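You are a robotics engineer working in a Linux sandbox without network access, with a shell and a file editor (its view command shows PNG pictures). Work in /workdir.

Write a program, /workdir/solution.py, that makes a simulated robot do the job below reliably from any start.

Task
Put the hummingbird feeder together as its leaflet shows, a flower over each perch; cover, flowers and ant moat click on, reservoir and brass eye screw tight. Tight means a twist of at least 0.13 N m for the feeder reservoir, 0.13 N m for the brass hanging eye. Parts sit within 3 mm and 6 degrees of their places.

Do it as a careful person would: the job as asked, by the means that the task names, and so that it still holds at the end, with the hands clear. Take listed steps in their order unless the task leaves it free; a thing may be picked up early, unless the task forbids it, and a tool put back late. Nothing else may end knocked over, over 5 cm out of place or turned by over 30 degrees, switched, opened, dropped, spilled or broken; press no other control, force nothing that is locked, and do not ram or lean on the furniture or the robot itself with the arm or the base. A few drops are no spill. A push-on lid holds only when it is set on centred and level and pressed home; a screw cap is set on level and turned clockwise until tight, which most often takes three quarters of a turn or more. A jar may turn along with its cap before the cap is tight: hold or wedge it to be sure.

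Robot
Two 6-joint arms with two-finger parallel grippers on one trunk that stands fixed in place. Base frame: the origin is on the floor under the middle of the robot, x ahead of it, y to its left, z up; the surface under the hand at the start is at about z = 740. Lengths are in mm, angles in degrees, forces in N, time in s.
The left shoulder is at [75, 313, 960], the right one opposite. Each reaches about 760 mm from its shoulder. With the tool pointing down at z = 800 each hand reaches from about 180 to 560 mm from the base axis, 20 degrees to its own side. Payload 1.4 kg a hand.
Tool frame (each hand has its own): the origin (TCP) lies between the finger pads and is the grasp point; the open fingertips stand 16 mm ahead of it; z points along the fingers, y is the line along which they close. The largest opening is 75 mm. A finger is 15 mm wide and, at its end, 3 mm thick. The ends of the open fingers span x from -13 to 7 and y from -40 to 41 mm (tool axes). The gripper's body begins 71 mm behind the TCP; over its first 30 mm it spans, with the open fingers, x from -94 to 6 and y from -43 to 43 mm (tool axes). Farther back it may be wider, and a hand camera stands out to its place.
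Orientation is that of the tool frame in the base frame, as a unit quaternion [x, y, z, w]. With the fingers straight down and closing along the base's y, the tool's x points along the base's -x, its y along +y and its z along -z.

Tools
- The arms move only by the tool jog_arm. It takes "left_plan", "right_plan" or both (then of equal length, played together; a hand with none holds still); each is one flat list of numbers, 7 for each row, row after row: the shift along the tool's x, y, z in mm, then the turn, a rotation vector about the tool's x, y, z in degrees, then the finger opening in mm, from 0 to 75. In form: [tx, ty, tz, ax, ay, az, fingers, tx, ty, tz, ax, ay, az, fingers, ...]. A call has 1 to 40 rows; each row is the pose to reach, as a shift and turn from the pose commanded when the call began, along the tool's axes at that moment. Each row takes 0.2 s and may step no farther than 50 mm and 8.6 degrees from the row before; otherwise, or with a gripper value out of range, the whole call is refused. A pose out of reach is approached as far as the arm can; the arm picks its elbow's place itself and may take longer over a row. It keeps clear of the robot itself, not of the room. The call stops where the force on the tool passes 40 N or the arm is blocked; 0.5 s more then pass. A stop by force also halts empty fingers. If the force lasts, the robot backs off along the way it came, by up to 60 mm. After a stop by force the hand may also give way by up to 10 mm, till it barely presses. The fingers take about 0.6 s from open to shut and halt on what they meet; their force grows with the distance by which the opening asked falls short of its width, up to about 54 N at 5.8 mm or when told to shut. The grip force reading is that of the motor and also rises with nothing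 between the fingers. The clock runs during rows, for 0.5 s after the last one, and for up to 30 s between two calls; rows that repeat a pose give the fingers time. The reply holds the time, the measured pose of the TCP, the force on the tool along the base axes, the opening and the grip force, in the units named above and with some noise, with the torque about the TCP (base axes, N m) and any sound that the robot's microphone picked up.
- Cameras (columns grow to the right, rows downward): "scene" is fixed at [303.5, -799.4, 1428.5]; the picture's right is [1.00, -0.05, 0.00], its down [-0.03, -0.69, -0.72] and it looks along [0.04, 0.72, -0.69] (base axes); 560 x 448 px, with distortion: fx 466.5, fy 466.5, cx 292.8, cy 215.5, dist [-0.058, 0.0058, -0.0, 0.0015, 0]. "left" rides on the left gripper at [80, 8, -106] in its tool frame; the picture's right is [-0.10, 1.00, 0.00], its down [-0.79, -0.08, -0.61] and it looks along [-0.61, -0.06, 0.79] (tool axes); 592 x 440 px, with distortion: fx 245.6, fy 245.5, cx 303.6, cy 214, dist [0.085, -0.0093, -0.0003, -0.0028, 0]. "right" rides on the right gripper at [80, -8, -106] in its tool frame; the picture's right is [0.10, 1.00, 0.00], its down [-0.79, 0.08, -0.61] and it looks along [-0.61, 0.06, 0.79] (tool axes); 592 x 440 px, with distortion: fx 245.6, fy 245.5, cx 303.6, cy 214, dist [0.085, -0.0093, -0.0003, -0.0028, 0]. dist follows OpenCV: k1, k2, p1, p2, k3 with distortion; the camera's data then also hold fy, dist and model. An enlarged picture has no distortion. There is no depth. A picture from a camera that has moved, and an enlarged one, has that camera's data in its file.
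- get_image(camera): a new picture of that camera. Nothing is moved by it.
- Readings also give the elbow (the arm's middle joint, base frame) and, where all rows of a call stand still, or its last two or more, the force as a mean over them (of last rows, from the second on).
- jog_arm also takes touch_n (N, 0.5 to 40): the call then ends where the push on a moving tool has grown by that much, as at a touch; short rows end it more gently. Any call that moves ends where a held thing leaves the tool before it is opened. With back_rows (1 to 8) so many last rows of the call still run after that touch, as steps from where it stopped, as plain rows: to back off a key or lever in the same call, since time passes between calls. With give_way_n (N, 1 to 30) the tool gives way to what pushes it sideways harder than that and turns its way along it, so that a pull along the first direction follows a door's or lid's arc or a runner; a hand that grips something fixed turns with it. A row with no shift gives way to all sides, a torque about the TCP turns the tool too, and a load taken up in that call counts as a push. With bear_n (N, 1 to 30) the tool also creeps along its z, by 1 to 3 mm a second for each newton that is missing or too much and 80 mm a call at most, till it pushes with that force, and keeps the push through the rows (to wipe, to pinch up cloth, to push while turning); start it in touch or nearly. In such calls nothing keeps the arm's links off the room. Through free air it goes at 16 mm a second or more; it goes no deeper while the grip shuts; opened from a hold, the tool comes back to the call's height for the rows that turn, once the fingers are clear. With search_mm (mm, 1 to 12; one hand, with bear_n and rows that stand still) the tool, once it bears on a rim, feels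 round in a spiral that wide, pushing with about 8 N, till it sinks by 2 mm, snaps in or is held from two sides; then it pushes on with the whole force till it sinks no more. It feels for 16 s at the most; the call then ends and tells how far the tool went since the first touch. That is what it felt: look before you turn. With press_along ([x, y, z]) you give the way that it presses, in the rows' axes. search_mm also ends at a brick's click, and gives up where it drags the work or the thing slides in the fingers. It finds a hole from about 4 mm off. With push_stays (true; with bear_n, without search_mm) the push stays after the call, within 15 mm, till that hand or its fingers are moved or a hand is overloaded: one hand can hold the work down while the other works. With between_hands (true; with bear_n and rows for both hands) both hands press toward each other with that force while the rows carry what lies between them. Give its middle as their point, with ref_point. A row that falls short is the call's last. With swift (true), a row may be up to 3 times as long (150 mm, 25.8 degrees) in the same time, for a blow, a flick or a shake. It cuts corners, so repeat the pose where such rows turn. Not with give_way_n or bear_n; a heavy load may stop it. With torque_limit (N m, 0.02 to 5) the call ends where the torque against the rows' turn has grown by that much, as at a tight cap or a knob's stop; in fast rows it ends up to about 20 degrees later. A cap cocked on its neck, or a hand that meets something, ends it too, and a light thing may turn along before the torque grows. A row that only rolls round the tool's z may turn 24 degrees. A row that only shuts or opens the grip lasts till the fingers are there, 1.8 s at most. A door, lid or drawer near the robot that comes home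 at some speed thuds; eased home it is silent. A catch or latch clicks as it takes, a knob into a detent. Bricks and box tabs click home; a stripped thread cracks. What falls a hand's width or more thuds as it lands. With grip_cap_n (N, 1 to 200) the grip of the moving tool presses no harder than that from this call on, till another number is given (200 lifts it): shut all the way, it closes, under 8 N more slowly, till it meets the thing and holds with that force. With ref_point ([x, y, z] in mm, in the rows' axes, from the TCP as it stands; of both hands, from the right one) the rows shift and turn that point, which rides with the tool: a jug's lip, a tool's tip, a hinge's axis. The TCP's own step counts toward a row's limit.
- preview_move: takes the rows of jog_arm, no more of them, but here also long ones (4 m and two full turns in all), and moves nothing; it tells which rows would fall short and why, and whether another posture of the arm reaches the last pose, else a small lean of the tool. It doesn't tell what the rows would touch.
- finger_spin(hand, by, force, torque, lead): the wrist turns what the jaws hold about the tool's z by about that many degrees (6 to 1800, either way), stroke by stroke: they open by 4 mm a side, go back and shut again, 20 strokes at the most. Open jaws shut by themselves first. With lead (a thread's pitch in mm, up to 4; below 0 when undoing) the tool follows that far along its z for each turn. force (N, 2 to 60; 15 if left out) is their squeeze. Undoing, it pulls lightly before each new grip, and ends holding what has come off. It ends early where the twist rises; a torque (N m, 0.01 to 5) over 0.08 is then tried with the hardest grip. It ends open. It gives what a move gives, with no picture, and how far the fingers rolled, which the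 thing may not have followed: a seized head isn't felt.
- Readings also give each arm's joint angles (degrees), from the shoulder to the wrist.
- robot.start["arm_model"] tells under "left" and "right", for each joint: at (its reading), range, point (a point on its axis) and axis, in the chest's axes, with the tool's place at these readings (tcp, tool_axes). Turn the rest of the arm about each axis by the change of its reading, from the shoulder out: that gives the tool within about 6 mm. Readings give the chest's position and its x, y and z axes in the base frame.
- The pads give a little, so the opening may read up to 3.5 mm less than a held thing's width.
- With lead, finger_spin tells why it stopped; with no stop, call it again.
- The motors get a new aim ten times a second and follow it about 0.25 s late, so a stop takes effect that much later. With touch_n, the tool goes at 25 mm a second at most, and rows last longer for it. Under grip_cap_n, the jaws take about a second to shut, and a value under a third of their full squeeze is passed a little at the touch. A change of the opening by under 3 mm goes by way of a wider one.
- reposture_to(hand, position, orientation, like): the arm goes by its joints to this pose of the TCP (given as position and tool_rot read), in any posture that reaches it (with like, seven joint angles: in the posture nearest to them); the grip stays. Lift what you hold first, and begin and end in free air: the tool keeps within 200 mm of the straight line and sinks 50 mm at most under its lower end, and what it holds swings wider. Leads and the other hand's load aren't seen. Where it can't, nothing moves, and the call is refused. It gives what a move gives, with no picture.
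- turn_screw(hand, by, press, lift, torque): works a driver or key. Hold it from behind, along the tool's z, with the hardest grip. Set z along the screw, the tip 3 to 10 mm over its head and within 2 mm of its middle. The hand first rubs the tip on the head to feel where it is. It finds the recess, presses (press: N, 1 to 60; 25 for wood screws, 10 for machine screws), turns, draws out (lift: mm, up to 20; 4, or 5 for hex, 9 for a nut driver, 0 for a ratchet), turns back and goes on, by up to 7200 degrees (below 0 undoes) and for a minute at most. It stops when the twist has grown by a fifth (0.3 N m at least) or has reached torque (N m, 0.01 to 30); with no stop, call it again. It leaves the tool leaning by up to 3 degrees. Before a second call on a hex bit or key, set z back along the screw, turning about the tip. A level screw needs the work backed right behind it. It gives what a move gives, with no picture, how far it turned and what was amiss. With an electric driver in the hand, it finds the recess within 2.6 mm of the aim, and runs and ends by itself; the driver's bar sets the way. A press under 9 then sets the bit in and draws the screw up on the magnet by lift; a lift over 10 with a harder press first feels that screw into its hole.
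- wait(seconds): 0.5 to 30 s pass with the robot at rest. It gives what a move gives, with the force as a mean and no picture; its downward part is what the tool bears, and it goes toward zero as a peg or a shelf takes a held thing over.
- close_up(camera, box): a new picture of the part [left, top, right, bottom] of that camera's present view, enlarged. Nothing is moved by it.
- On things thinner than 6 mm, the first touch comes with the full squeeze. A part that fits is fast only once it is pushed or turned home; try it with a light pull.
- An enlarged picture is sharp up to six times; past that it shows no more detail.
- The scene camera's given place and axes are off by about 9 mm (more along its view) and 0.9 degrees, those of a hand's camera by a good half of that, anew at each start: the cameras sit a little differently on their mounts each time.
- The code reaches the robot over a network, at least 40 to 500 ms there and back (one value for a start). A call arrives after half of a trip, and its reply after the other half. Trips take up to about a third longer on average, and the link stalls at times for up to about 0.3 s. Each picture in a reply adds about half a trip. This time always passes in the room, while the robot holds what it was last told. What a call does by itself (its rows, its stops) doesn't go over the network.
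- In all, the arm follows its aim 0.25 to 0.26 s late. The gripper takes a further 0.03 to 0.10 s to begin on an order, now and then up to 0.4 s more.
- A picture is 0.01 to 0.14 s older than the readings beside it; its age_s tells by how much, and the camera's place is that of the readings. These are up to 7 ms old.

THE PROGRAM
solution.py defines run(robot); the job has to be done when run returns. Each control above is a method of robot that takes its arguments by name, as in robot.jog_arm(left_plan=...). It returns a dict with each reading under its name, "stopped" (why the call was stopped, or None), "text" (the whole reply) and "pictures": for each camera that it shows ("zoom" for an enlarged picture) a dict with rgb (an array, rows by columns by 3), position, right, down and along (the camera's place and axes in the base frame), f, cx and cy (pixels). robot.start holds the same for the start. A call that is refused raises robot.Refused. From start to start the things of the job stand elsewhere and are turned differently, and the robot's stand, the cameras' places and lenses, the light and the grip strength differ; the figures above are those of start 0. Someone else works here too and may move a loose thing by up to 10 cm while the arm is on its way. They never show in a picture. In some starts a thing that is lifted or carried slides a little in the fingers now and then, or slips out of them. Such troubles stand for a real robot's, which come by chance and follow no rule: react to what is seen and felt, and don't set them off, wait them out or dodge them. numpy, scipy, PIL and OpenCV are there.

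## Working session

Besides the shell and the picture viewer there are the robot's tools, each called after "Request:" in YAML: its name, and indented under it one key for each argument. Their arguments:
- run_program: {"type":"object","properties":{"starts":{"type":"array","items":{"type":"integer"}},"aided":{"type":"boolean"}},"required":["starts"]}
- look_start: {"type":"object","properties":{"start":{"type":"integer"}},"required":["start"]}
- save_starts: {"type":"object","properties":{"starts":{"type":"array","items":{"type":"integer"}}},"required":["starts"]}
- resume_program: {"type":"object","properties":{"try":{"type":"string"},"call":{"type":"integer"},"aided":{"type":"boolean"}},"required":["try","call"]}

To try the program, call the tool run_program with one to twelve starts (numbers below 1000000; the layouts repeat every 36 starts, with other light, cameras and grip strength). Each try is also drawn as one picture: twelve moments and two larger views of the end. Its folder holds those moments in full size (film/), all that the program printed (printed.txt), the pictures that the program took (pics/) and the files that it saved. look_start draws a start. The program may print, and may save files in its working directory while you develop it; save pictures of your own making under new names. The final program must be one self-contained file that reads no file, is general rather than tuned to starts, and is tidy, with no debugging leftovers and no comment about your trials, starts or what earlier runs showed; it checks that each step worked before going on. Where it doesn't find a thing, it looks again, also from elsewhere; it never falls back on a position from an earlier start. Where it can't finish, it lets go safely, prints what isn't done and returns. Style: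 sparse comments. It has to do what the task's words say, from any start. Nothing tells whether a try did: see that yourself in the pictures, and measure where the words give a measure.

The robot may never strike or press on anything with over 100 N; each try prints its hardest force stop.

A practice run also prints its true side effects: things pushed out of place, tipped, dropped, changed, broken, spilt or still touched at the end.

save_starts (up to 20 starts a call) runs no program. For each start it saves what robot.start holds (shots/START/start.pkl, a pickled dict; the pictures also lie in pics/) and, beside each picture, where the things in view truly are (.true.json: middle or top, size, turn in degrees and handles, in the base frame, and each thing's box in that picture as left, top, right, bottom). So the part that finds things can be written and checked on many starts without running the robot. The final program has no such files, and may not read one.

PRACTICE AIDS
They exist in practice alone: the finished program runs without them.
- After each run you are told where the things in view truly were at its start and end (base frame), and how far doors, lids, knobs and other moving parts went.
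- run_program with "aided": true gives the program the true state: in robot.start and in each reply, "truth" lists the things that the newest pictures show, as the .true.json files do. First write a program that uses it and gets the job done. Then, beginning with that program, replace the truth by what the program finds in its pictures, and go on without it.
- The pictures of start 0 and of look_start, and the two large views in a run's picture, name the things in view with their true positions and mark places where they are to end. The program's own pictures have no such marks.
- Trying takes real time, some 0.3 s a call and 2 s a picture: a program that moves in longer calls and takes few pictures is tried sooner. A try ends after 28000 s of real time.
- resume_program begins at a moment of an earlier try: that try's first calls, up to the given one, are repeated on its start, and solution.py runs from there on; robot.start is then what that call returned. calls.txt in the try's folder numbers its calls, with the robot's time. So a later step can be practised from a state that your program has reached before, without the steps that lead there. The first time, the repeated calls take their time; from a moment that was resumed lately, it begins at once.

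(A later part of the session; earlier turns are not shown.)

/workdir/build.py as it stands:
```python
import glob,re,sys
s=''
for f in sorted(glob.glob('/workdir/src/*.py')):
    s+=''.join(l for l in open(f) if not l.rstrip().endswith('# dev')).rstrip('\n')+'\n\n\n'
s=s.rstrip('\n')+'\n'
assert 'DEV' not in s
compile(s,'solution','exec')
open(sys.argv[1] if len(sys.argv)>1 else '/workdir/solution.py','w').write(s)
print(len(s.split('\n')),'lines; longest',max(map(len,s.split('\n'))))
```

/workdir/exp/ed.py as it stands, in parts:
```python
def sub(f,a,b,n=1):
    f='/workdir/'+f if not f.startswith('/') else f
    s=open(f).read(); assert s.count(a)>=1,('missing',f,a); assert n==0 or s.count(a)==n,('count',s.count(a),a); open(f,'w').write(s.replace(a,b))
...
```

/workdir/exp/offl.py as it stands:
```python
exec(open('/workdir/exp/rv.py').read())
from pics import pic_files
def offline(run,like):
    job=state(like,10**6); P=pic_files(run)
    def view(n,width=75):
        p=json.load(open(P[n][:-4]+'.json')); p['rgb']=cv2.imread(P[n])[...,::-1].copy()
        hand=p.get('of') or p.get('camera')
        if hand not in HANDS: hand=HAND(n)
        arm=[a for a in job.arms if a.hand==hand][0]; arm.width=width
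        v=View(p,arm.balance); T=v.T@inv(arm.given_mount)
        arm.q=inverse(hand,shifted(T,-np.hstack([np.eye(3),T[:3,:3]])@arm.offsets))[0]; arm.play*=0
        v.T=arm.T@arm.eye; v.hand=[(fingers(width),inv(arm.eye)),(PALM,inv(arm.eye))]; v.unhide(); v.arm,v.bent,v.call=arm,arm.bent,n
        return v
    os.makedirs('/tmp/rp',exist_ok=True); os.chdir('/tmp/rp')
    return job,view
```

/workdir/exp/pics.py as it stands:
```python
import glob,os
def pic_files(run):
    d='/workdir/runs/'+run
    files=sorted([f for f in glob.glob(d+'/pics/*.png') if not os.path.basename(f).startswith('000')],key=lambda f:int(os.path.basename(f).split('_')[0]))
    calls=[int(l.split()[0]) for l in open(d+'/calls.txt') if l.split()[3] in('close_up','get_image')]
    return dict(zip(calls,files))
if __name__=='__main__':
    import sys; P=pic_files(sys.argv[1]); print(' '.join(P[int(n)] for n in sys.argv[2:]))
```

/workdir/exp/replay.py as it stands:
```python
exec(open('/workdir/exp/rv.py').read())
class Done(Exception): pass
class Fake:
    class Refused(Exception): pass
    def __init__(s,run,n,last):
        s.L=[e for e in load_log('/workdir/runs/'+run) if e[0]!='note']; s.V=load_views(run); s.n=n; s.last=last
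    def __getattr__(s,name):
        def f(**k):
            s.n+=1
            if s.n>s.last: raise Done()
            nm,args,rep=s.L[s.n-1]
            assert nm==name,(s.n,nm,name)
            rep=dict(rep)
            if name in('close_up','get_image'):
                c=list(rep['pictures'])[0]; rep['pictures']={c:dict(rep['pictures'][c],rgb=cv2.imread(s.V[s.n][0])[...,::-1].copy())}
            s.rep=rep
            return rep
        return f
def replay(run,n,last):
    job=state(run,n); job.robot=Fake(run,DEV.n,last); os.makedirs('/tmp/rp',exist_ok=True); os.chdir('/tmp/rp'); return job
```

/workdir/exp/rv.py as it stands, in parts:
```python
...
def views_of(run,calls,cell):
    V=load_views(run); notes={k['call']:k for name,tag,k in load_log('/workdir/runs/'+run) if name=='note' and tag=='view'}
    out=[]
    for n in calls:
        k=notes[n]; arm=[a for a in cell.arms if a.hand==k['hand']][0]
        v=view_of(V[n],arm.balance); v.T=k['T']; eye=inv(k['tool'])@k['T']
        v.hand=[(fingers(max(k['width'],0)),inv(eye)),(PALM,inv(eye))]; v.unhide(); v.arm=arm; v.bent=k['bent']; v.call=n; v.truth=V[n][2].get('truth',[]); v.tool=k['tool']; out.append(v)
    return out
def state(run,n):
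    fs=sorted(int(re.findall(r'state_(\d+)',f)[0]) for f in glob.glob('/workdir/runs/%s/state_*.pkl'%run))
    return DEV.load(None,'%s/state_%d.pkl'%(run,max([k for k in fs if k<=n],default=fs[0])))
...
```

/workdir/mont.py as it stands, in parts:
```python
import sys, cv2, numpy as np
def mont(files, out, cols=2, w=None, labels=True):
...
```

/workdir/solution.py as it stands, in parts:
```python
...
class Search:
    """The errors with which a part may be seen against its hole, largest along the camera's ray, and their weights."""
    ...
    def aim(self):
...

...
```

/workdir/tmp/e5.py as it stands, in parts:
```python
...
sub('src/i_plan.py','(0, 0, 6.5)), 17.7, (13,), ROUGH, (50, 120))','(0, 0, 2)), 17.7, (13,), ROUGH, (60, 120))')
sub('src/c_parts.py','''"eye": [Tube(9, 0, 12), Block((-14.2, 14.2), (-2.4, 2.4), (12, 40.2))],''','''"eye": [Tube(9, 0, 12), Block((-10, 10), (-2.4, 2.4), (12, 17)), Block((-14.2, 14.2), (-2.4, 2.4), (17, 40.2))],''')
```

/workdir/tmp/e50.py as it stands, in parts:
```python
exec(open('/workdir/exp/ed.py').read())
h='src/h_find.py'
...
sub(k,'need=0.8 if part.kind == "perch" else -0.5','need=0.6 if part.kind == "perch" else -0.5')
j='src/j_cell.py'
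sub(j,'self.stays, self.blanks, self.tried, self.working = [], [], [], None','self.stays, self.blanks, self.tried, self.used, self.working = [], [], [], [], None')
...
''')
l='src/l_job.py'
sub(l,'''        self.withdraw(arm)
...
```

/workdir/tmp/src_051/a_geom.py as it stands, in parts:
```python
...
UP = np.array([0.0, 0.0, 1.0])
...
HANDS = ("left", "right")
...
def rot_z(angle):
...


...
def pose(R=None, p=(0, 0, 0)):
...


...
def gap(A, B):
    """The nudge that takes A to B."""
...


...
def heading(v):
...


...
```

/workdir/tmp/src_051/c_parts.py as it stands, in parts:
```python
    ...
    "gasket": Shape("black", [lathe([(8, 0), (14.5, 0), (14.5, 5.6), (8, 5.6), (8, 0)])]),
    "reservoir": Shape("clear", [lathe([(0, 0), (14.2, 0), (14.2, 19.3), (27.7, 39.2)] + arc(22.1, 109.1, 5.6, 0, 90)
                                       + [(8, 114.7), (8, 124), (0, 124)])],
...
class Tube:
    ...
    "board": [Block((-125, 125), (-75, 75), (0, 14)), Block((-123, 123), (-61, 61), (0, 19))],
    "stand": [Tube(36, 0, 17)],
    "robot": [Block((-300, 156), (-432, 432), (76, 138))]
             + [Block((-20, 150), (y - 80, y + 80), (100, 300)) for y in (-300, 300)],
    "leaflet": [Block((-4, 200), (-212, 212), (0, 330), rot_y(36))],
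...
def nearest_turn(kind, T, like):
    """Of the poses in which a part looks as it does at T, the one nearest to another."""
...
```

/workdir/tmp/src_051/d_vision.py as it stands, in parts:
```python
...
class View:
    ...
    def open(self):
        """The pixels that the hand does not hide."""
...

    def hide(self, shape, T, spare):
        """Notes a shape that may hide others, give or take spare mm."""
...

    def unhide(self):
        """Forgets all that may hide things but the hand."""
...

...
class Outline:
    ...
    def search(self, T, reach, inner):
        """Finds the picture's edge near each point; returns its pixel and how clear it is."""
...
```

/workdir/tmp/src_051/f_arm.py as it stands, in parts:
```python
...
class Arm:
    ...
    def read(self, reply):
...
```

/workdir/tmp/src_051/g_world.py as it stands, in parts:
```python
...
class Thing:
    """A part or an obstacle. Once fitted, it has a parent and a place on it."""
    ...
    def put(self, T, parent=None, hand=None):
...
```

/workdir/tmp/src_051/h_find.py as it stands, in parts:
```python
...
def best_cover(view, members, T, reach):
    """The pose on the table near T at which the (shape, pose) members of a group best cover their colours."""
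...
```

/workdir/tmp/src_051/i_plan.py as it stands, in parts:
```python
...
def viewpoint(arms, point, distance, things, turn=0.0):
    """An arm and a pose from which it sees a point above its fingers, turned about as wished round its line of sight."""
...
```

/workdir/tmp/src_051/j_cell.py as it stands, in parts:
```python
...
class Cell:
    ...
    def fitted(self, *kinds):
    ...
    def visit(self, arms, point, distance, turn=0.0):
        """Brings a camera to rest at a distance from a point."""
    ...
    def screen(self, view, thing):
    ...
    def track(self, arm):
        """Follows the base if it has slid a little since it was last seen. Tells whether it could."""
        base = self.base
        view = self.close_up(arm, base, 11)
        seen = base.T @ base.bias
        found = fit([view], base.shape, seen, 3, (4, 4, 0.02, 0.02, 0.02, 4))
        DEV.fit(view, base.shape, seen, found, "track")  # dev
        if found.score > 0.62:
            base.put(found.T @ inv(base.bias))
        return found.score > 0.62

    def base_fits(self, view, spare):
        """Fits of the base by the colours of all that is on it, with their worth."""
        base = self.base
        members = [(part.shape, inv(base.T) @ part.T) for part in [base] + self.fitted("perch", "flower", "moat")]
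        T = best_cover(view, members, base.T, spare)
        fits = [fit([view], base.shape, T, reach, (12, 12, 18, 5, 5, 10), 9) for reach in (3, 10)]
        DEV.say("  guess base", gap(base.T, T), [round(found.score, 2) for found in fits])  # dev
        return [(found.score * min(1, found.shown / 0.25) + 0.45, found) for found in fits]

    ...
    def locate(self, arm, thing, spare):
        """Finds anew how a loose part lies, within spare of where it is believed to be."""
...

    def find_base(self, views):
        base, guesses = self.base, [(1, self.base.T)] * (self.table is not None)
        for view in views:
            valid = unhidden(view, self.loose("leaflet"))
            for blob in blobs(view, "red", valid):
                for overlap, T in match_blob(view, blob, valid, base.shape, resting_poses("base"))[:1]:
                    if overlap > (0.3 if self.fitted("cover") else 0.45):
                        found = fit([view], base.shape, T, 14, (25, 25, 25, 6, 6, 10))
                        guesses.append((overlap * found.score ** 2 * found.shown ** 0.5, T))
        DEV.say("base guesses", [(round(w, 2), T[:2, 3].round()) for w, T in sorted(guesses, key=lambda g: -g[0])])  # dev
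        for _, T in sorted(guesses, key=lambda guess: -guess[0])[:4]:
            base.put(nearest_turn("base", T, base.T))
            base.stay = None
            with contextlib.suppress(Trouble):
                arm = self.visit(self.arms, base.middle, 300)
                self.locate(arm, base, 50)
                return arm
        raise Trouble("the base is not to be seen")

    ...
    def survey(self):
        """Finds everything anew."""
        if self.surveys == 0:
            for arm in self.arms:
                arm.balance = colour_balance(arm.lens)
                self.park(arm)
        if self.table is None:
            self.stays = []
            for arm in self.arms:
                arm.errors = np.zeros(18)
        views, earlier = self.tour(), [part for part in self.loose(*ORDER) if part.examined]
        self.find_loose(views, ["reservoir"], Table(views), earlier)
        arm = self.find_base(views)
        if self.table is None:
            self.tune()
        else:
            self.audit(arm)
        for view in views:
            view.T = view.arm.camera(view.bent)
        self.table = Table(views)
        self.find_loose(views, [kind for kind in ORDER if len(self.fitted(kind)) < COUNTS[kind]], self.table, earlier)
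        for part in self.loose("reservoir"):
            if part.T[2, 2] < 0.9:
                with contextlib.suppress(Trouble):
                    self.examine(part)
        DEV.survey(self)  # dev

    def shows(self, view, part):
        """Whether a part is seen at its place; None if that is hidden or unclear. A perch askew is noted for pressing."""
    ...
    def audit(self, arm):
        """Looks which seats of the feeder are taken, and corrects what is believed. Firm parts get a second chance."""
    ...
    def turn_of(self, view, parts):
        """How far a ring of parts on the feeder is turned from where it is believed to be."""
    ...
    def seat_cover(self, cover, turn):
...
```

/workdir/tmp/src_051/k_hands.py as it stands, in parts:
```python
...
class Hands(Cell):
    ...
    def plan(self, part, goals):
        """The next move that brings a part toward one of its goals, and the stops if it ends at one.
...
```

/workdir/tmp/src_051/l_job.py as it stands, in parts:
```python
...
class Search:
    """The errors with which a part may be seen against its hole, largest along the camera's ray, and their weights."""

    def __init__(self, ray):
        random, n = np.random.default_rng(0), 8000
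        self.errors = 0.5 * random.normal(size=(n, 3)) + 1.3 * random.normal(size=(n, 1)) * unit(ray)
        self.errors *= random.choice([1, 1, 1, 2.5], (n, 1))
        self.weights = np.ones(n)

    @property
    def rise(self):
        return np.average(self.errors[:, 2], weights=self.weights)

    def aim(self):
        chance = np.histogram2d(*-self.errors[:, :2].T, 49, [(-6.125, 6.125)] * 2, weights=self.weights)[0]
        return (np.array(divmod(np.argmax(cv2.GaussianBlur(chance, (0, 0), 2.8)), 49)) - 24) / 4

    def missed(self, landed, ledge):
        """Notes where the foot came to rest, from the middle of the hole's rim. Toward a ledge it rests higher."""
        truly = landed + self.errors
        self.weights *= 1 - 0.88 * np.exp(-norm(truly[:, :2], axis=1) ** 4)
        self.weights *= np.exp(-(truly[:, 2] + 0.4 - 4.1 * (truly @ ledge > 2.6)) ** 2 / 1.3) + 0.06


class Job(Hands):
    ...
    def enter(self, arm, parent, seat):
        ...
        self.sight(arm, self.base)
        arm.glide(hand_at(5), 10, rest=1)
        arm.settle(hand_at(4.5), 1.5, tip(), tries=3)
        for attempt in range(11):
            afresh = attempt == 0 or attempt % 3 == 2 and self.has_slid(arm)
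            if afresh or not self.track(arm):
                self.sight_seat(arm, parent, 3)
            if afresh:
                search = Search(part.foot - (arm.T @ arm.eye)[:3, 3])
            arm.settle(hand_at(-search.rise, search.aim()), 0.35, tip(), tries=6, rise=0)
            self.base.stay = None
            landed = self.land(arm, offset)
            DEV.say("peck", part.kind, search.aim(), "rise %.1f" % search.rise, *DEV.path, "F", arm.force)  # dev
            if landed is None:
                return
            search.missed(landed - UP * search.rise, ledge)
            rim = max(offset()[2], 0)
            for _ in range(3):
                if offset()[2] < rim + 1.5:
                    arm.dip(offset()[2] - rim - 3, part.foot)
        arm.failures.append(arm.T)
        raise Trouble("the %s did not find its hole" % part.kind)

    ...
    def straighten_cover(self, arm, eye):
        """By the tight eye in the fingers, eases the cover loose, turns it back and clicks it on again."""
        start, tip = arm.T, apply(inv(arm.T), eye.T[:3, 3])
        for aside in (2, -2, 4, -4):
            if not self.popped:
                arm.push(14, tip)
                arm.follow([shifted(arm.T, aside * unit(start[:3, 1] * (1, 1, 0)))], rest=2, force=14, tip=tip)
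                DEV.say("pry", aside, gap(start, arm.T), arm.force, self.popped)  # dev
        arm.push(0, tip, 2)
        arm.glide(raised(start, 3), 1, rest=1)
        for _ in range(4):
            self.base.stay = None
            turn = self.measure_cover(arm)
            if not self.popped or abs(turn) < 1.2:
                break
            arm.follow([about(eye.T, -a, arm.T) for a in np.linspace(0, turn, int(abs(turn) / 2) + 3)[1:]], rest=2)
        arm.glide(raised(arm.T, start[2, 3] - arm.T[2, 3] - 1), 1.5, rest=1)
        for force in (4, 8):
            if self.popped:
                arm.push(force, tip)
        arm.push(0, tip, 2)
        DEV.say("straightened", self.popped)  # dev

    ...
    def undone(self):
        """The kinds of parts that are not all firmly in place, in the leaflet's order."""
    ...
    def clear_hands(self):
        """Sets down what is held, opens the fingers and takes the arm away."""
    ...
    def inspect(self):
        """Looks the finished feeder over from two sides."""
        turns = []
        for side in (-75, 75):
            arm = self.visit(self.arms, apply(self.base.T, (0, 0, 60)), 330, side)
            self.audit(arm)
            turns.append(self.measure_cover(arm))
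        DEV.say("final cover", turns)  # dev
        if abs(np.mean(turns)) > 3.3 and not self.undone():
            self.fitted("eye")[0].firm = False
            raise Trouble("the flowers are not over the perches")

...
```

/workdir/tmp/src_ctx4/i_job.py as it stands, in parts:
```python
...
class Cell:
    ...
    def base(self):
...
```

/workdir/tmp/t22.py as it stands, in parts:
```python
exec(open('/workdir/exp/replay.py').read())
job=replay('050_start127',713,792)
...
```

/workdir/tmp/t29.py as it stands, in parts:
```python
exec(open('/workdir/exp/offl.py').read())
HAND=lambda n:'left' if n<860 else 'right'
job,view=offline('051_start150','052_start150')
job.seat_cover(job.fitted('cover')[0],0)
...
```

```bash
cd /workdir && cat > tmp/e.py <<'E'
exec(open('/workdir/exp/ed.py').read())
sub('src/c_parts.py','''    "stand": [Tube(36, 0, 17)],
''','''    "stand": [Tube(36, 0, 17)],
    "tower": [Tube(28, 0, 231)],
''')
sub('src/j_cell.py','''    def find_base(self, views):
''','''    def find_base(self, views):
        """Goes to look at the likeliest places of the base. Meanwhile the arms keep clear of where the feeder stood."""
''')
sub('src/j_cell.py','''        for _, T in sorted(guesses, key=lambda guess: -guess[0])[:4]:
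            base.put(nearest_turn("base", T, base.T))
            base.stay = None
            with contextlib.suppress(Trouble):
                arm = self.visit(self.arms, base.middle, 300)
                self.locate(arm, base, 50)
                return arm
''','''        stood = base.T
        self.things += [Thing("tower", stood) for _ in self.fitted("reservoir")]
        for _, T in sorted(guesses, key=lambda guess: -guess[0])[:4]:
            base.put(nearest_turn("base", T, stood))
            base.stay = None
            with contextlib.suppress(Trouble):
                arm = self.visit(self.arms, base.middle, 300, (0, -70, 70)[base.looks % 3])
                self.locate(arm, base, 50)
                return arm
            base.looks += 1
        base.put(stood)
''')
sub('src/l_job.py','''            self.audit(arm)
            turns.append''','''            self.locate(arm, self.base, 20)
            self.audit(arm)
            if self.undone():
                return
            turns.append''')
sub('src/l_job.py','> 3.3 and not self.undone():','> 3.3:')
sub('src/l_job.py','''    """The errors with which a part may be seen against its hole, largest along the camera's ray, and their weights."""

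    def __init__(self, ray):''','''    """The errors with which a part may be seen against its hole, largest along the camera's ray, and their weights.

    A ledge beside the hole is given by its direction; the aim keeps a little away from it.
    """

    def __init__(self, ray, ledge):''')
sub('src/l_job.py','''        self.errors *= random.choice([1, 1, 1, 2.5], (n, 1))
        self.weights = np.ones(n)
''','''        self.errors = self.errors * random.choice([1, 1, 1, 2.5], (n, 1)) + 0.5 * ledge
        self.weights, self.ledge = np.ones(n), ledge
''')
sub('src/l_job.py','def missed(self, landed, ledge):','def missed(self, landed):')
sub('src/l_job.py','Toward a ledge it rests','On the ledge it rests')
sub('src/l_job.py','(truly @ ledge > 2.6)','(truly @ self.ledge > 2.6)')
sub('src/l_job.py','(arm.T @ arm.eye)[:3, 3])','(arm.T @ arm.eye)[:3, 3], ledge)')
sub('src/l_job.py','search.missed(landed - UP * search.rise, ledge)','search.missed(landed - UP * search.rise)')
E
python3 tmp/e.py; grep -n "SOLIDS\|EXTENTS" src/*.py | cut -c1-170; grep -n "def viewpoint" -A28 src/*.py | cut -d- -f3- | cut -c1-170
cat > tmp/t31.py <<'E'
exec(open('/workdir/exp/offl.py').read())
HAND=lambda n:H
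job,view=offline('051_start34','052_start34')
off=job.base.T[:3,3]-(321,40,740); DEV.say=lambda *a:None
for n,m in ((994,997),(1000,1004),(1139,1142),(1145,1148),(1236,1239),(1243,1246)):
  best=None
  job.seat_cover(job.fitted('cover')[0],0)
  for H in HANDS:
    job.base.put(pose(rot_z(-74),np.array((325,51,740))+off))
    for _ in range(2):
        v=view(n); job.screen(v,job.base); w,f=max(job.base_fits(v,30),key=lambda x:x[0]); job.base.put(f.T)
    if best is None or w>best[0]: best=(w,H,f.T)
  w,H,T=best; out=[]
  for e in (0,12,25):
    job.base.put(T@pose(rot_z(e))); v=view(m)
    for part in job.fitted("reservoir","moat"): v.hide(part.shape,part.T,1.5)
    a=job.turn_of(v,job.fitted('flower')); c=job.fitted('cover')[0]; v.hide(c.shape,c.T,1.0); b=job.turn_of(v,job.fitted('perch')); out.append('%.1f-%.1f=%.1f'%(a,b,a-b))
  job.base.put(T); v=view(n+1)
  print(n,H,'%.2f'%w,T[:2,3].round(),'%.1f'%heading(T[:,0]),out,[(job.shows(v,p),p.firm) for p in job.fitted('perch')])
  for p in job.fitted('perch'): p.firm=True
E
python3 tmp/t31.py 2>&1 | cut -c1-220
```

```text
src/c_parts.py:74:SOLIDS = {
src/c_parts.py:92:EXTENTS = {kind: max(norm(np.abs(solid.span).max(1)) for solid in solids) for kind, solids in SOLIDS.items()}
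src/g_world.py:37:        return np.min([solid.distance(local) for solid in SOLIDS[self.kind]], 0)
src/i_plan.py:35:        at, extent = thing.T[:3, 3], EXTENTS[thing.kind] + 30
src/i_plan.py:67:    spare[near] *= (SOLIDS["robot"][0].distance(corners) > CORNERS[:, 3]).all(1)
src/i_plan.py:91:def viewpoint(arms, point, distance, things, turn=0.0):
    """An arm and a pose from which it sees a point above its fingers, turned about as wished round its line of sight."""
    ways, options = list(itertools.product((1, 1.35), range(-30, 61, 10), range(-120, 121, 30))), []
    for arm in arms:
        poses = np.array([pose(rot_z(heading(point - arm.shoulder)) @ rot_y(-lean) @ rot_z(yaw) @ DOWN, point)
                          @ pose(p=-arm.eye[:3, 3] - far * distance * rot_y(-16)[:, 2]) for far, lean, yaw in ways])
        options += [(cost + ((yaw - turn) / 35) ** 2 + 15 * (far - 1) + (lean < 0), arm, [T])
                    for cost, T, (far, lean, yaw) in zip(strain(arm, poses), poses, ways)]
    arm, (T,) = easiest(options, 75, things, 25)
    return arm, T


def above(arm, T, height):
    """The pose raised by as much of a height as the arm can reach."""
    poses = np.array([raised(T, by) for by in np.linspace(height, 0, 9)])
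    return poses[np.argmax(arm.angles(poses)[1] > 3)]


def way_out(arm, T, width, things):
    """A pose in free air to which the hand has a straight way from T."""
    def worth(step):
        way = np.array([shifted(T, step * share) for share in (0.2, 0.4, 0.6, 0.8, 1)])
        if arm.angles(way)[1].min() < 2.5:
            return -np.inf
        return 3 * min(room(way, width, things), here - 0.5, 3) + min(room(way[-1:], width, things), 12)

    here, steps = room([T], width, things), [-T[:3, 2] * 55, UP * 55, -T[:3, 2] * 35, UP * 35]
    steps += [UP * rise + unit(T[:3, 0] * (1, 1, 0)) * level for level, rise in ((45, 30), (-45, 30), (70, 8), (-70, 8))]
    return shifted(T, max(steps + [np.zeros(3)], key=worth))
994 left 1.40 [325.  46.] -45.5 ['-12.1-0.2=-12.2', '-24.0--11.8=-12.2', '-37.0--25.0=-11.9'] [(True, True), (True, True), (True, True), (True, True)]
1000 left 1.40 [326.  48.] -45.2 ['-12.7-0.1=-12.8', '-26.0--11.9=-14.1', '-38.9--24.7=-14.2'] [(True, True), (True, True), (None, True), (True, True)]
1139 right 1.39 [323.  27.] -45.9 ['-12.0-0.1=-12.1', '-24.2--11.8=-12.3', '-37.1--24.8=-12.3'] [(True, True), (True, True), (True, True), (True, True)]
1145 left 1.39 [325.  48.] -45.7 ['-12.7-0.0=-12.7', '-25.8--12.0=-13.9', '-37.7--24.9=-12.8'] [(True, True), (True, True), (None, True), (True, True)]
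1236 right 1.38 [319.  35.] -74.2 ['-1.2--0.6=-0.7', '-12.5--12.8=0.3', '-25.4--25.5=0.1'] [(True, True), (True, True), (True, True), (None, True)]
1243 left 1.41 [324.  52.] -73.8 ['0.3--0.5=0.8', '-11.5--12.5=1.0', '-27.0--25.6=-1.5'] [(True, True), (True, True), (None, True), (True, True)]
```

```bash
cd /workdir && grep get_image runs/051_start34/calls.txt | awk '{printf "%s ",$1}'; echo; awk '$1>835 && $1<965 && $4!="jog_arm"' runs/051_start34/calls.txt | awk '{printf "%s:%s ",$1,substr($4,1,3)}'; echo; grep -h "pry\|straightened\|final cover" runs/04[89]_*/say.txt runs/05[02]_*/say.txt | cut -c1-130 | grep -v "final cover" | head -40;  python3 mont.py tmp/m.png 4 400 $(python3 exp/pics.py 051_start34 965 979 987 997 1043 1051 1064 1099 1129 1135 1207 1214)
```

```text
11 14 17 20 23 33 36 39 42 45 923 926 929 932 936 940 943 946 949 952 1009 1012 1015 1018 1021 1025 1028 1031 1034 1037 1153 1156 1159 1162 1165 1169 1172 1175 1178 1181 
842:clo 846:clo 847:clo 856:clo 860:clo 861:clo 868:clo 871:clo 872:clo 881:clo 885:clo 886:clo 894:clo 895:clo 896:clo 901:clo 902:clo 907:rep 909:clo 910:clo 911:clo 912:clo 913:rep 915:clo 916:clo 917:clo 918:clo 920:rep 921:rep 923:get 924:rep 926:get 927:rep 929:get 930:rep 932:get 933:rep 934:rep 936:get 937:rep 938:rep 940:get 941:rep 943:get 944:rep 946:get 947:rep 949:get 950:rep 952:get 953:rep 954:rep 955:rep 957:clo 958:clo 959:clo 961:rep 962:rep 964:clo 
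[2224 2630s 306c] pry 2 [ 0.2  -0.16 -2.26  0.18  0.28  0.03] [-3.2  0.9 14.9] 0
[2226 2633s 306c] pry -2 [-0.47 -0.41 -2.12  0.04  0.08  0.17] [ 1.9 -1.  14.4] 0
[2228 2636s 306c] pry 4 [ 0.49 -1.07 -2.54  0.59  0.9   0.23] [-4.2  2.2 15.1] 1
[2246 2657s 311c] straightened 1
[1077 1364s 149c] straightened 1
[1011 1324s 132c] straightened 1
[1112 1642s 92c] straightened 1
[1014 1213s 99c] pry 2 [-0.48  0.39 -1.97 -0.26 -0.61  0.08] [ 1.9 -1.6 15.3] 0
[1016 1216s 99c] pry -2 [ 0.3  -0.56 -2.42 -0.08 -0.12  0.41] [-2.4  2.6 14.6] 0
[1018 1218s 99c] pry 4 [-0.42  0.28 -1.81 -0.5  -1.1   0.48] [ 2.9 -1.2 15.7] 0
[1020 1221s 99c] pry -4 [ 0.13 -1.3  -2.42 -0.22 -0.38  0.67] [-1.6  1.7 14.6] 0
[1026 1227s 99c] straightened 0
[1111 1312s 111c] straightened 1
[2028 3004s 272c] straightened 1
[1501 1780s 159c] straightened 1
[1199 1779s 139c] straightened 1
[1491 1918s 156c] pry 2 [ 0.16 -0.01 -1.49 -0.1  -0.23  0.  ] [ 2.5 -1.4 14.2] 1
[1502 1931s 157c] straightened 1
[1194 1437s 80c] straightened 1
[1322 1498s 76c] straightened 1
[985 1351s 72c] straightened 0
[2250 2644s 168c] straightened 1
[1149 1243s 70c] pry 2 [-0.51  0.35 -0.99 -0.07 -0.1  -0.  ] [ 2.2 -2.6 15.3] 1
[1160 1253s 71c] straightened 1
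[949 1223s 66c] straightened 1
[1095 1276s 120c] straightened 1
```

View /workdir/tmp/m.png

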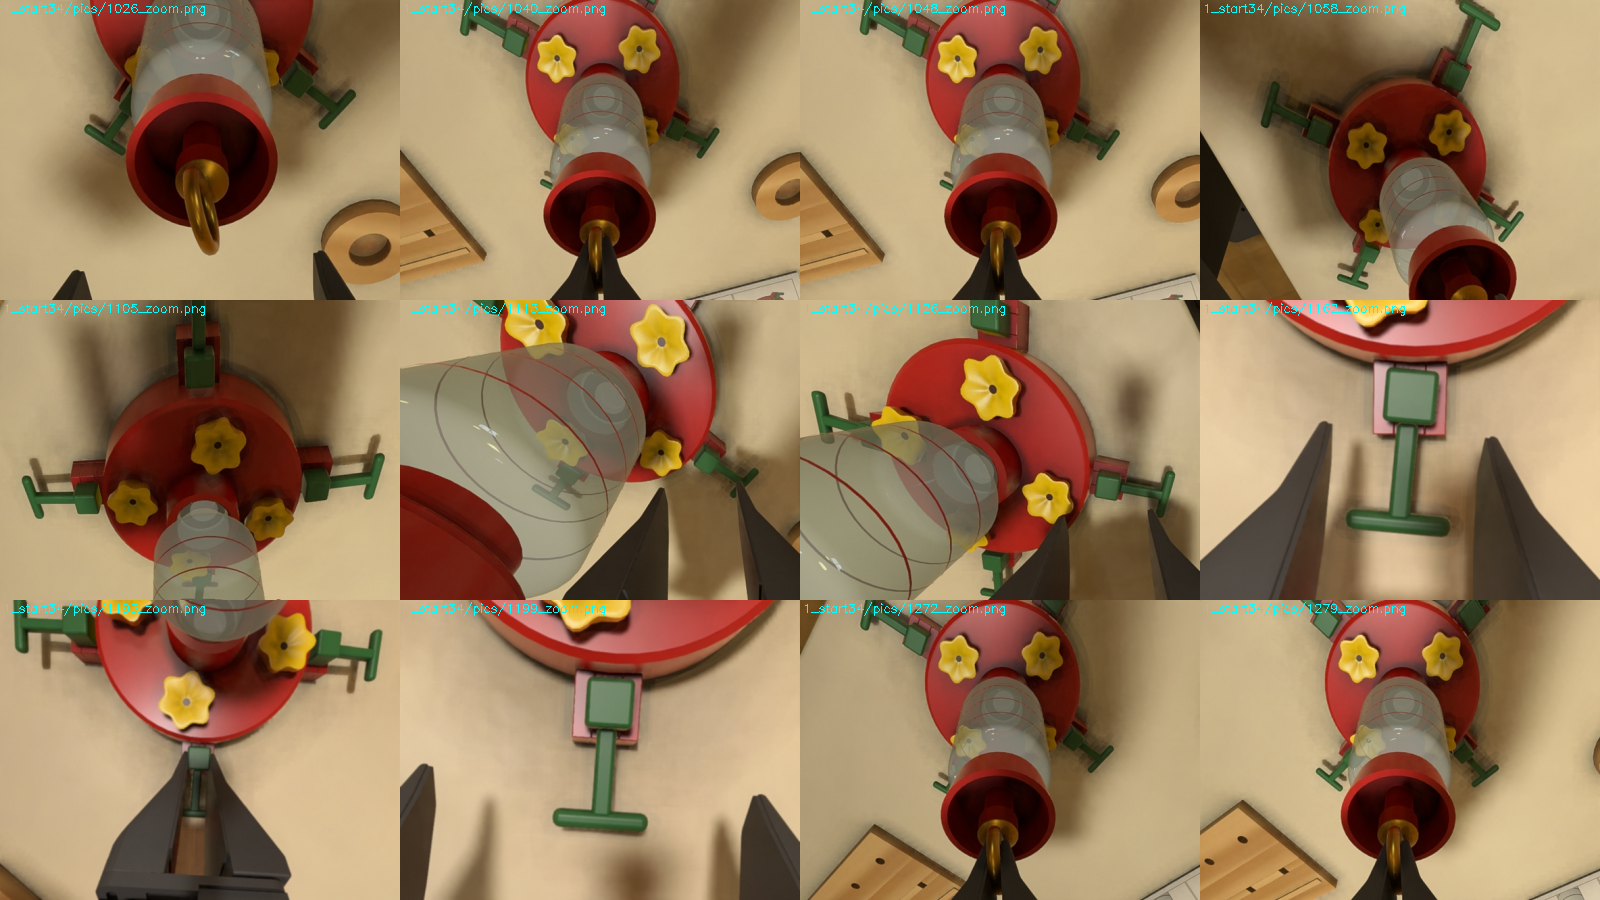

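```bash
cd /workdir && cat > tmp/e.py <<'E'
exec(open('/workdir/exp/ed.py').read())
sub('src/l_job.py','for aside in (2, -2, 4, -4):','for aside in (2, -2, 4, -4, 6.5, -6.5):')
E
python3 tmp/e.py; python3 exp/show.py 052_start224 1040 1126 'shows|found' | cut -c1-150; cat > tmp/t26.py <<'E'
exec(open('/workdir/exp/replay.py').read())
job=replay('052_start224',1055,1126)
DEV.say=lambda *a:None
try:
    job.clear_hands(); job.survey(); print('survey done',DEV.n,[t.kind for t in job.things if t.parent is None],job.undone())
    job.inspect()
except Done: print('ok',DEV.n)
except AssertionError as e: print('diverged',e)
E
python3 tmp/t26.py 2>&1 | tail -5
```

```text
1040 stroke eye 5 of [129] True [-0.7 0.2 3.] [-0.0 -0.0 -0.1]
1042 HEARD pop
1042 stroke eye 15 of [130] True [-0.5 1.2 2.8] [-0.0 -0.1 0.0]
1044 stroke eye 12 of [130] True [-1. 0.4 3.4] [-0.1 -0.0 0.0]
1046 stroke eye 29 of [130] True [0.1 -0.2 5.5] [-0.2 0.1 0.]
1048 stroke eye 15 of [120] True [0.4 0.6 2.8] [-0.2 0.0 0.0]
1050 stroke eye 10 of [100] True [0.9 0.7 4.8] [-0.1 0.0 -0.0]
1052 fit base 0.27 0.19 [-1.6 3.9 -0.2 -0.1 0.2 -1.]
1053 guess base [22.0 -5.8 0. 0.0 0.0 -20.7] [(0.5), (0.5)]
1053 fit locate base 0.59 0.41 [21.9 -4.4 0.2 0.2 0.1 -19.7]
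1054 fit base 0.22 0.17 [1.9 -2.0 -0.0 0.0 0.0 3.1]
1055 guess base [22.0 -4.9 0. 0.0 0.0 -20.] [(0.5), (0.5)]
1055 fit locate base 0.58 0.41 [21.9 -4.5 0.2 0.0 0.4 -19.8]
1055 TROUBLE the base is not where it was locate:166 < sight:98 < measure_cover:344 < tighten:353 < step:385 < assemble:425
1091 base guesses [(1, ([386., 122.])), ((0.26), ([396., 120.])), ((0.25), ([397., 123.])), ((0.23), ([401., 127.])), ((0.16), ([503., -152.])), ((0.0
1096 guess base [22.5 -1.5 0. 0.0 0.0 -20.] [(0.6), (0.6)]
1096 fit locate base 0.64 0.53 [21.5 -2.1 0.1 0.2 2.0 -19.3]
1097 fit base 0.79 0.57 [-0.7 0.4 0.1 0.0 -0.0 -0.3]
1098 fit seated perch 1.00 0.13 [0.1 -0.6 0.1 -0.1 -0.2 -0.2]
1098 fit seated perch 1.00 0.81 [0.7 0.8 -0. -2.4 0.7 0.5]
1098 fit seated perch 1.00 0.73 [-1.4 -0.3 0.8 -0.3 -1.9 -0.3]
1098 fit seated perch 0.98 0.69 [0.2 -1.6 -0.0 3. 1.2 -0.4]
1098 survey errors bas 15 boa 6 sta 7 lea 8
1104 fit base 0.89 0.43 [-2.1 -3.8 0.0 -0.0 -0.0 -0.7]
1107 HEARD snap
1109 pressed cover [-2.6 0.9 2.7 0.2 0.2 -0.4] [-2.3 -1.5 4.5] 1
1115 fit base 0.96 0.45 [0.5 -1.4 -0.9 -0.3 0.2 0.0]
1116 fit seated perch 0.99 0.74 [0.8 -1.2 -0.6 -0.4 3.6 0.2]
1116 fit seated perch 1.00 0.85 [0.1 0.4 -0.6 -1.3 2.5 0.1]
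1116 fit seated perch 0.98 0.78 [-0.9 -0.5 -0.1 -0.5 -2.0 -0.2]
1117 fit base 0.96 0.45 [-0.0 -0.2 -0.8 -0.3 0.2 -0.0]
1118 fit ring flower 0.97 0.67 [0.1 0.1 -0.0 -0.0 -0.1 -4.9]
1118 fit ring perch 0.84 0.72 [-0.1 0.5 1.3 0.0 0.3 -0.1]
1118 cover turn -3.1
1121 fit base 0.91 0.49 [-0.8 0.3 -0.2 -0.0 0.1 0.2]
1122 fit seated perch 0.97 0.73 [0.6 0.7 -0.1 -3.1 1.3 0.2]
1122 fit seated perch 1.00 0.82 [-0.9 -0.1 0.8 -1.2 0.0 0.2]
1122 fit seated perch 1.00 0.77 [0.2 -0.9 -0.5 2.4 0.4 -0.6]
1123 fit base 0.89 0.49 [-0.0 -0.1 -0.3 -0.0 0.0 -0.0]
1124 fit ring flower 0.77 0.69 [0.0 -0.0 -0.0 -0.1 0.0 -0.3]
1124 fit ring perch 0.84 0.73 [-0.7 -0.2 0.9 -0.0 -0.0 -0.1]
1124 cover turn -3.3
1124 final cover [(-3.03480776910795), (-3.27138307847797)]
1126 end
diverged (1095, 'jog_arm', 'reposture_to')
```

```bash
cd /workdir && cat > tmp/e.py <<'E'
exec(open('/workdir/exp/ed.py').read())
sub('src/j_cell.py','''        base = self.base
        members =''','''        base, believed = self.base, self.base.T
        members =''')
sub('src/j_cell.py','''        T = best_cover(view, members, base.T, spare)
''','''        T = best_cover(view, members, believed, spare)
        base.put(T)
        view.unhide()
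        self.screen(view, base)
        base.put(believed)
''')
E
python3 tmp/e.py; python3 tmp/t29.py 2>&1 | cut -c1-100 | awk 'NR%3==0 || NR>20'; cat > tmp/t32.py <<'E'
exec(open('/workdir/exp/rv.py').read())
job=state('052_start224',1055); DEV.say=lambda *a:None
job.things.append(Thing('tower',job.base.T))
for v in views_of('052_start224',[1053,1096],job):
    job.screen(v,job.base); print([('%.2f'%w,gap(job.base.T,f.T).round(1)) for w,f in job.base_fits(v,45)])
print(viewpoint(job.arms,job.base.middle,300,job.things,-70)[1][:3,3], len(job.plan.__doc__))
E
python3 tmp/t32.py; cat > tmp/t33.py <<'E'
exec(open('/workdir/exp/offl.py').read())
HAND=lambda n:H
job,view=offline('051_start150','052_start150'); DEV.say=lambda *a:None
P=pic_files('051_start150'); ns=[n for n in P if n>870 and 'zoom' in P[n]][:24]
for n in ns:
  out=[]
  for H in HANDS:
    v=view(n); ray=v.T[:3,:3]@np.r_[(v.size/2-v.centre)/v.f,1]; p=v.T[:3,3]+ray*(754-v.T[2,3])/ray[2]
    job.base.put(pose(rot_z(10),(*p[:2],740))); job.screen(v,job.base); w,f=max(job.base_fits(v,50),key=lambda x:x[0]); out.append('%s %.2f'%(f.T[:2,3].round(),w))
  print(n,out)
E
python3 tmp/t33.py
```

```text
826 10 sight 0.73 yaw 10.4 locate 1.43 yaw -0.2
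826 30 sight 0.72 yaw 29.0 locate 1.43 yaw -0.2
826 -14 sight 0.77 yaw -15.3 locate 1.43 yaw -0.2
832 6 sight 0.84 yaw 0.1 locate 1.40 yaw 0.3
832 20 sight 0.73 yaw 16.3 locate 1.41 yaw 0.3
832 -10 sight 0.69 yaw -9.4 locate 1.41 yaw 0.3
834 ['1.22', '1.21']
873 ['1.10', '1.10']
876 ['1.10', '1.10']
879 ['1.09', '1.10']
[('1.38', array([ 21.9,  -4.6,   0.3,   0.1,   0.5, -20.1])), ('1.37', array([ 21.9,  -4.6,   0.2,   0.1,   0.5, -20. ]))]
[('1.22', array([ 21.7,  -2.2,  -0. ,   0.2,   2. , -19.3])), ('1.22', array([ 21.7,  -2.2,  -0. ,   0.2,   1.9, -19.4]))]
[295.35 167.66 918.73] 154
873 ['[345.  32.] 1.25', '[317.  44.] 1.23']
876 ['[344.  31.] 1.21', '[316.  45.] 1.23']
879 ['[345.  31.] 1.22', '[316.  44.] 1.23']
883 ['[391. -59.] 0.56', '[394. -32.] 0.51']
920 ['[390. -58.] 0.50', '[393. -32.] 0.50']
925 ['[346.  30.] 1.23', '[317.  43.] 1.25']
928 ['[346.  31.] 1.28', '[318.  43.] 1.24']
931 ['[345.  31.] 1.25', '[316.  44.] 1.24']
967 ['[345.  31.] 1.26', '[317.  44.] 1.24']
970 ['[346.  31.] 1.30', '[317.  43.] 1.23']
974 ['[ 419. -112.] 0.45', '[ 415. -106.] 0.45']
978 ['[345.  31.] 1.23', '[317.  44.] 1.24']
1015 ['[345.  32.] 1.25', '[317.  44.] 1.23']
1018 ['[345.  31.] 1.31', '[317.  44.] 1.23']
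1022 ['[397. -63.] 0.54', '[403. -34.] 0.55']
1027 ['[346.  30.] 1.22', '[317.  43.] 1.23']
1063 ['[344.  31.] 1.20', '[316.  44.] 1.23']
1066 ['[345.  31.] 1.32', '[317.  43.] 1.23']
1069 ['[345.  31.] 1.30', '[316.  44.] 1.24']
1072 ['[345.  31.] 1.26', '[316.  43.] 1.23']
1108 ['[345.  32.] 1.22', '[317.  44.] 1.22']
1111 ['[346.  30.] 1.27', '[317.  43.] 1.23']
1114 ['[345.  31.] 1.34', '[317.  44.] 1.23']
1117 ['[343.  32.] 1.23', '[314.  45.] 1.24']
```

```bash
cd /workdir && python3 build.py && cp solution.py tmp/final_053.py && cp -r src tmp/src_053 && diff tmp/final_051.py solution.py | grep '^>' | cut -c1-140; cd /tmp && python3 -c "
import sys; sys.path.insert(0,'/workdir'); import solution as s, numpy as np
q=s.Search(np.array([.5,0,-.8]),np.array([1.,0,0])); print(q.aim(),q.rise); q.missed(np.r_[q.aim(),0]); print(q.aim())"
```

```text
2723 lines; longest 130
>     "tower": [Tube(28, 0, 231)],
>         base, believed = self.base, self.base.T
>         T = best_cover(view, members, believed, spare)
>         base.put(T)
>         view.unhide()
>         self.screen(view, base)
>         base.put(believed)
>         """Goes to look at the likeliest places of the base. Meanwhile the arms keep clear of where the feeder stood."""
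>         stood = base.T
>         self.things += [Thing("tower", stood) for _ in self.fitted("reservoir")]
>             base.put(nearest_turn("base", T, stood))
>                 arm = self.visit(self.arms, base.middle, 300, (0, -70, 70)[base.looks % 3])
>             base.looks += 1
>         base.put(stood)
>     """The errors with which a part may be seen against its hole, largest along the camera's ray, and their weights.
>     A ledge beside the hole is given by its direction; the aim keeps a little away from it.
>     """
> 
>     def __init__(self, ray, ledge):
>         self.errors = self.errors * random.choice([1, 1, 1, 2.5], (n, 1)) + 0.5 * ledge
>         self.weights, self.ledge = np.ones(n), ledge
>     def missed(self, landed):
>         """Notes where the foot came to rest, from the middle of the hole's rim. On the ledge it rests higher."""
>         self.weights *= np.exp(-(truly[:, 2] + 0.4 - 4.1 * (truly @ self.ledge > 2.6)) ** 2 / 1.3) + 0.06
>                 search = Search(part.foot - (arm.T @ arm.eye)[:3, 3], ledge)
>             search.missed(landed - UP * search.rise)
>         for aside in (2, -2, 4, -4, 6.5, -6.5):
>             self.locate(arm, self.base, 20)
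>             if self.undone():
>                 return
>         if abs(np.mean(turns)) > 3.3:
[-0.5  0. ] -0.0010847096750205658
[-1.25  0.  ]
```

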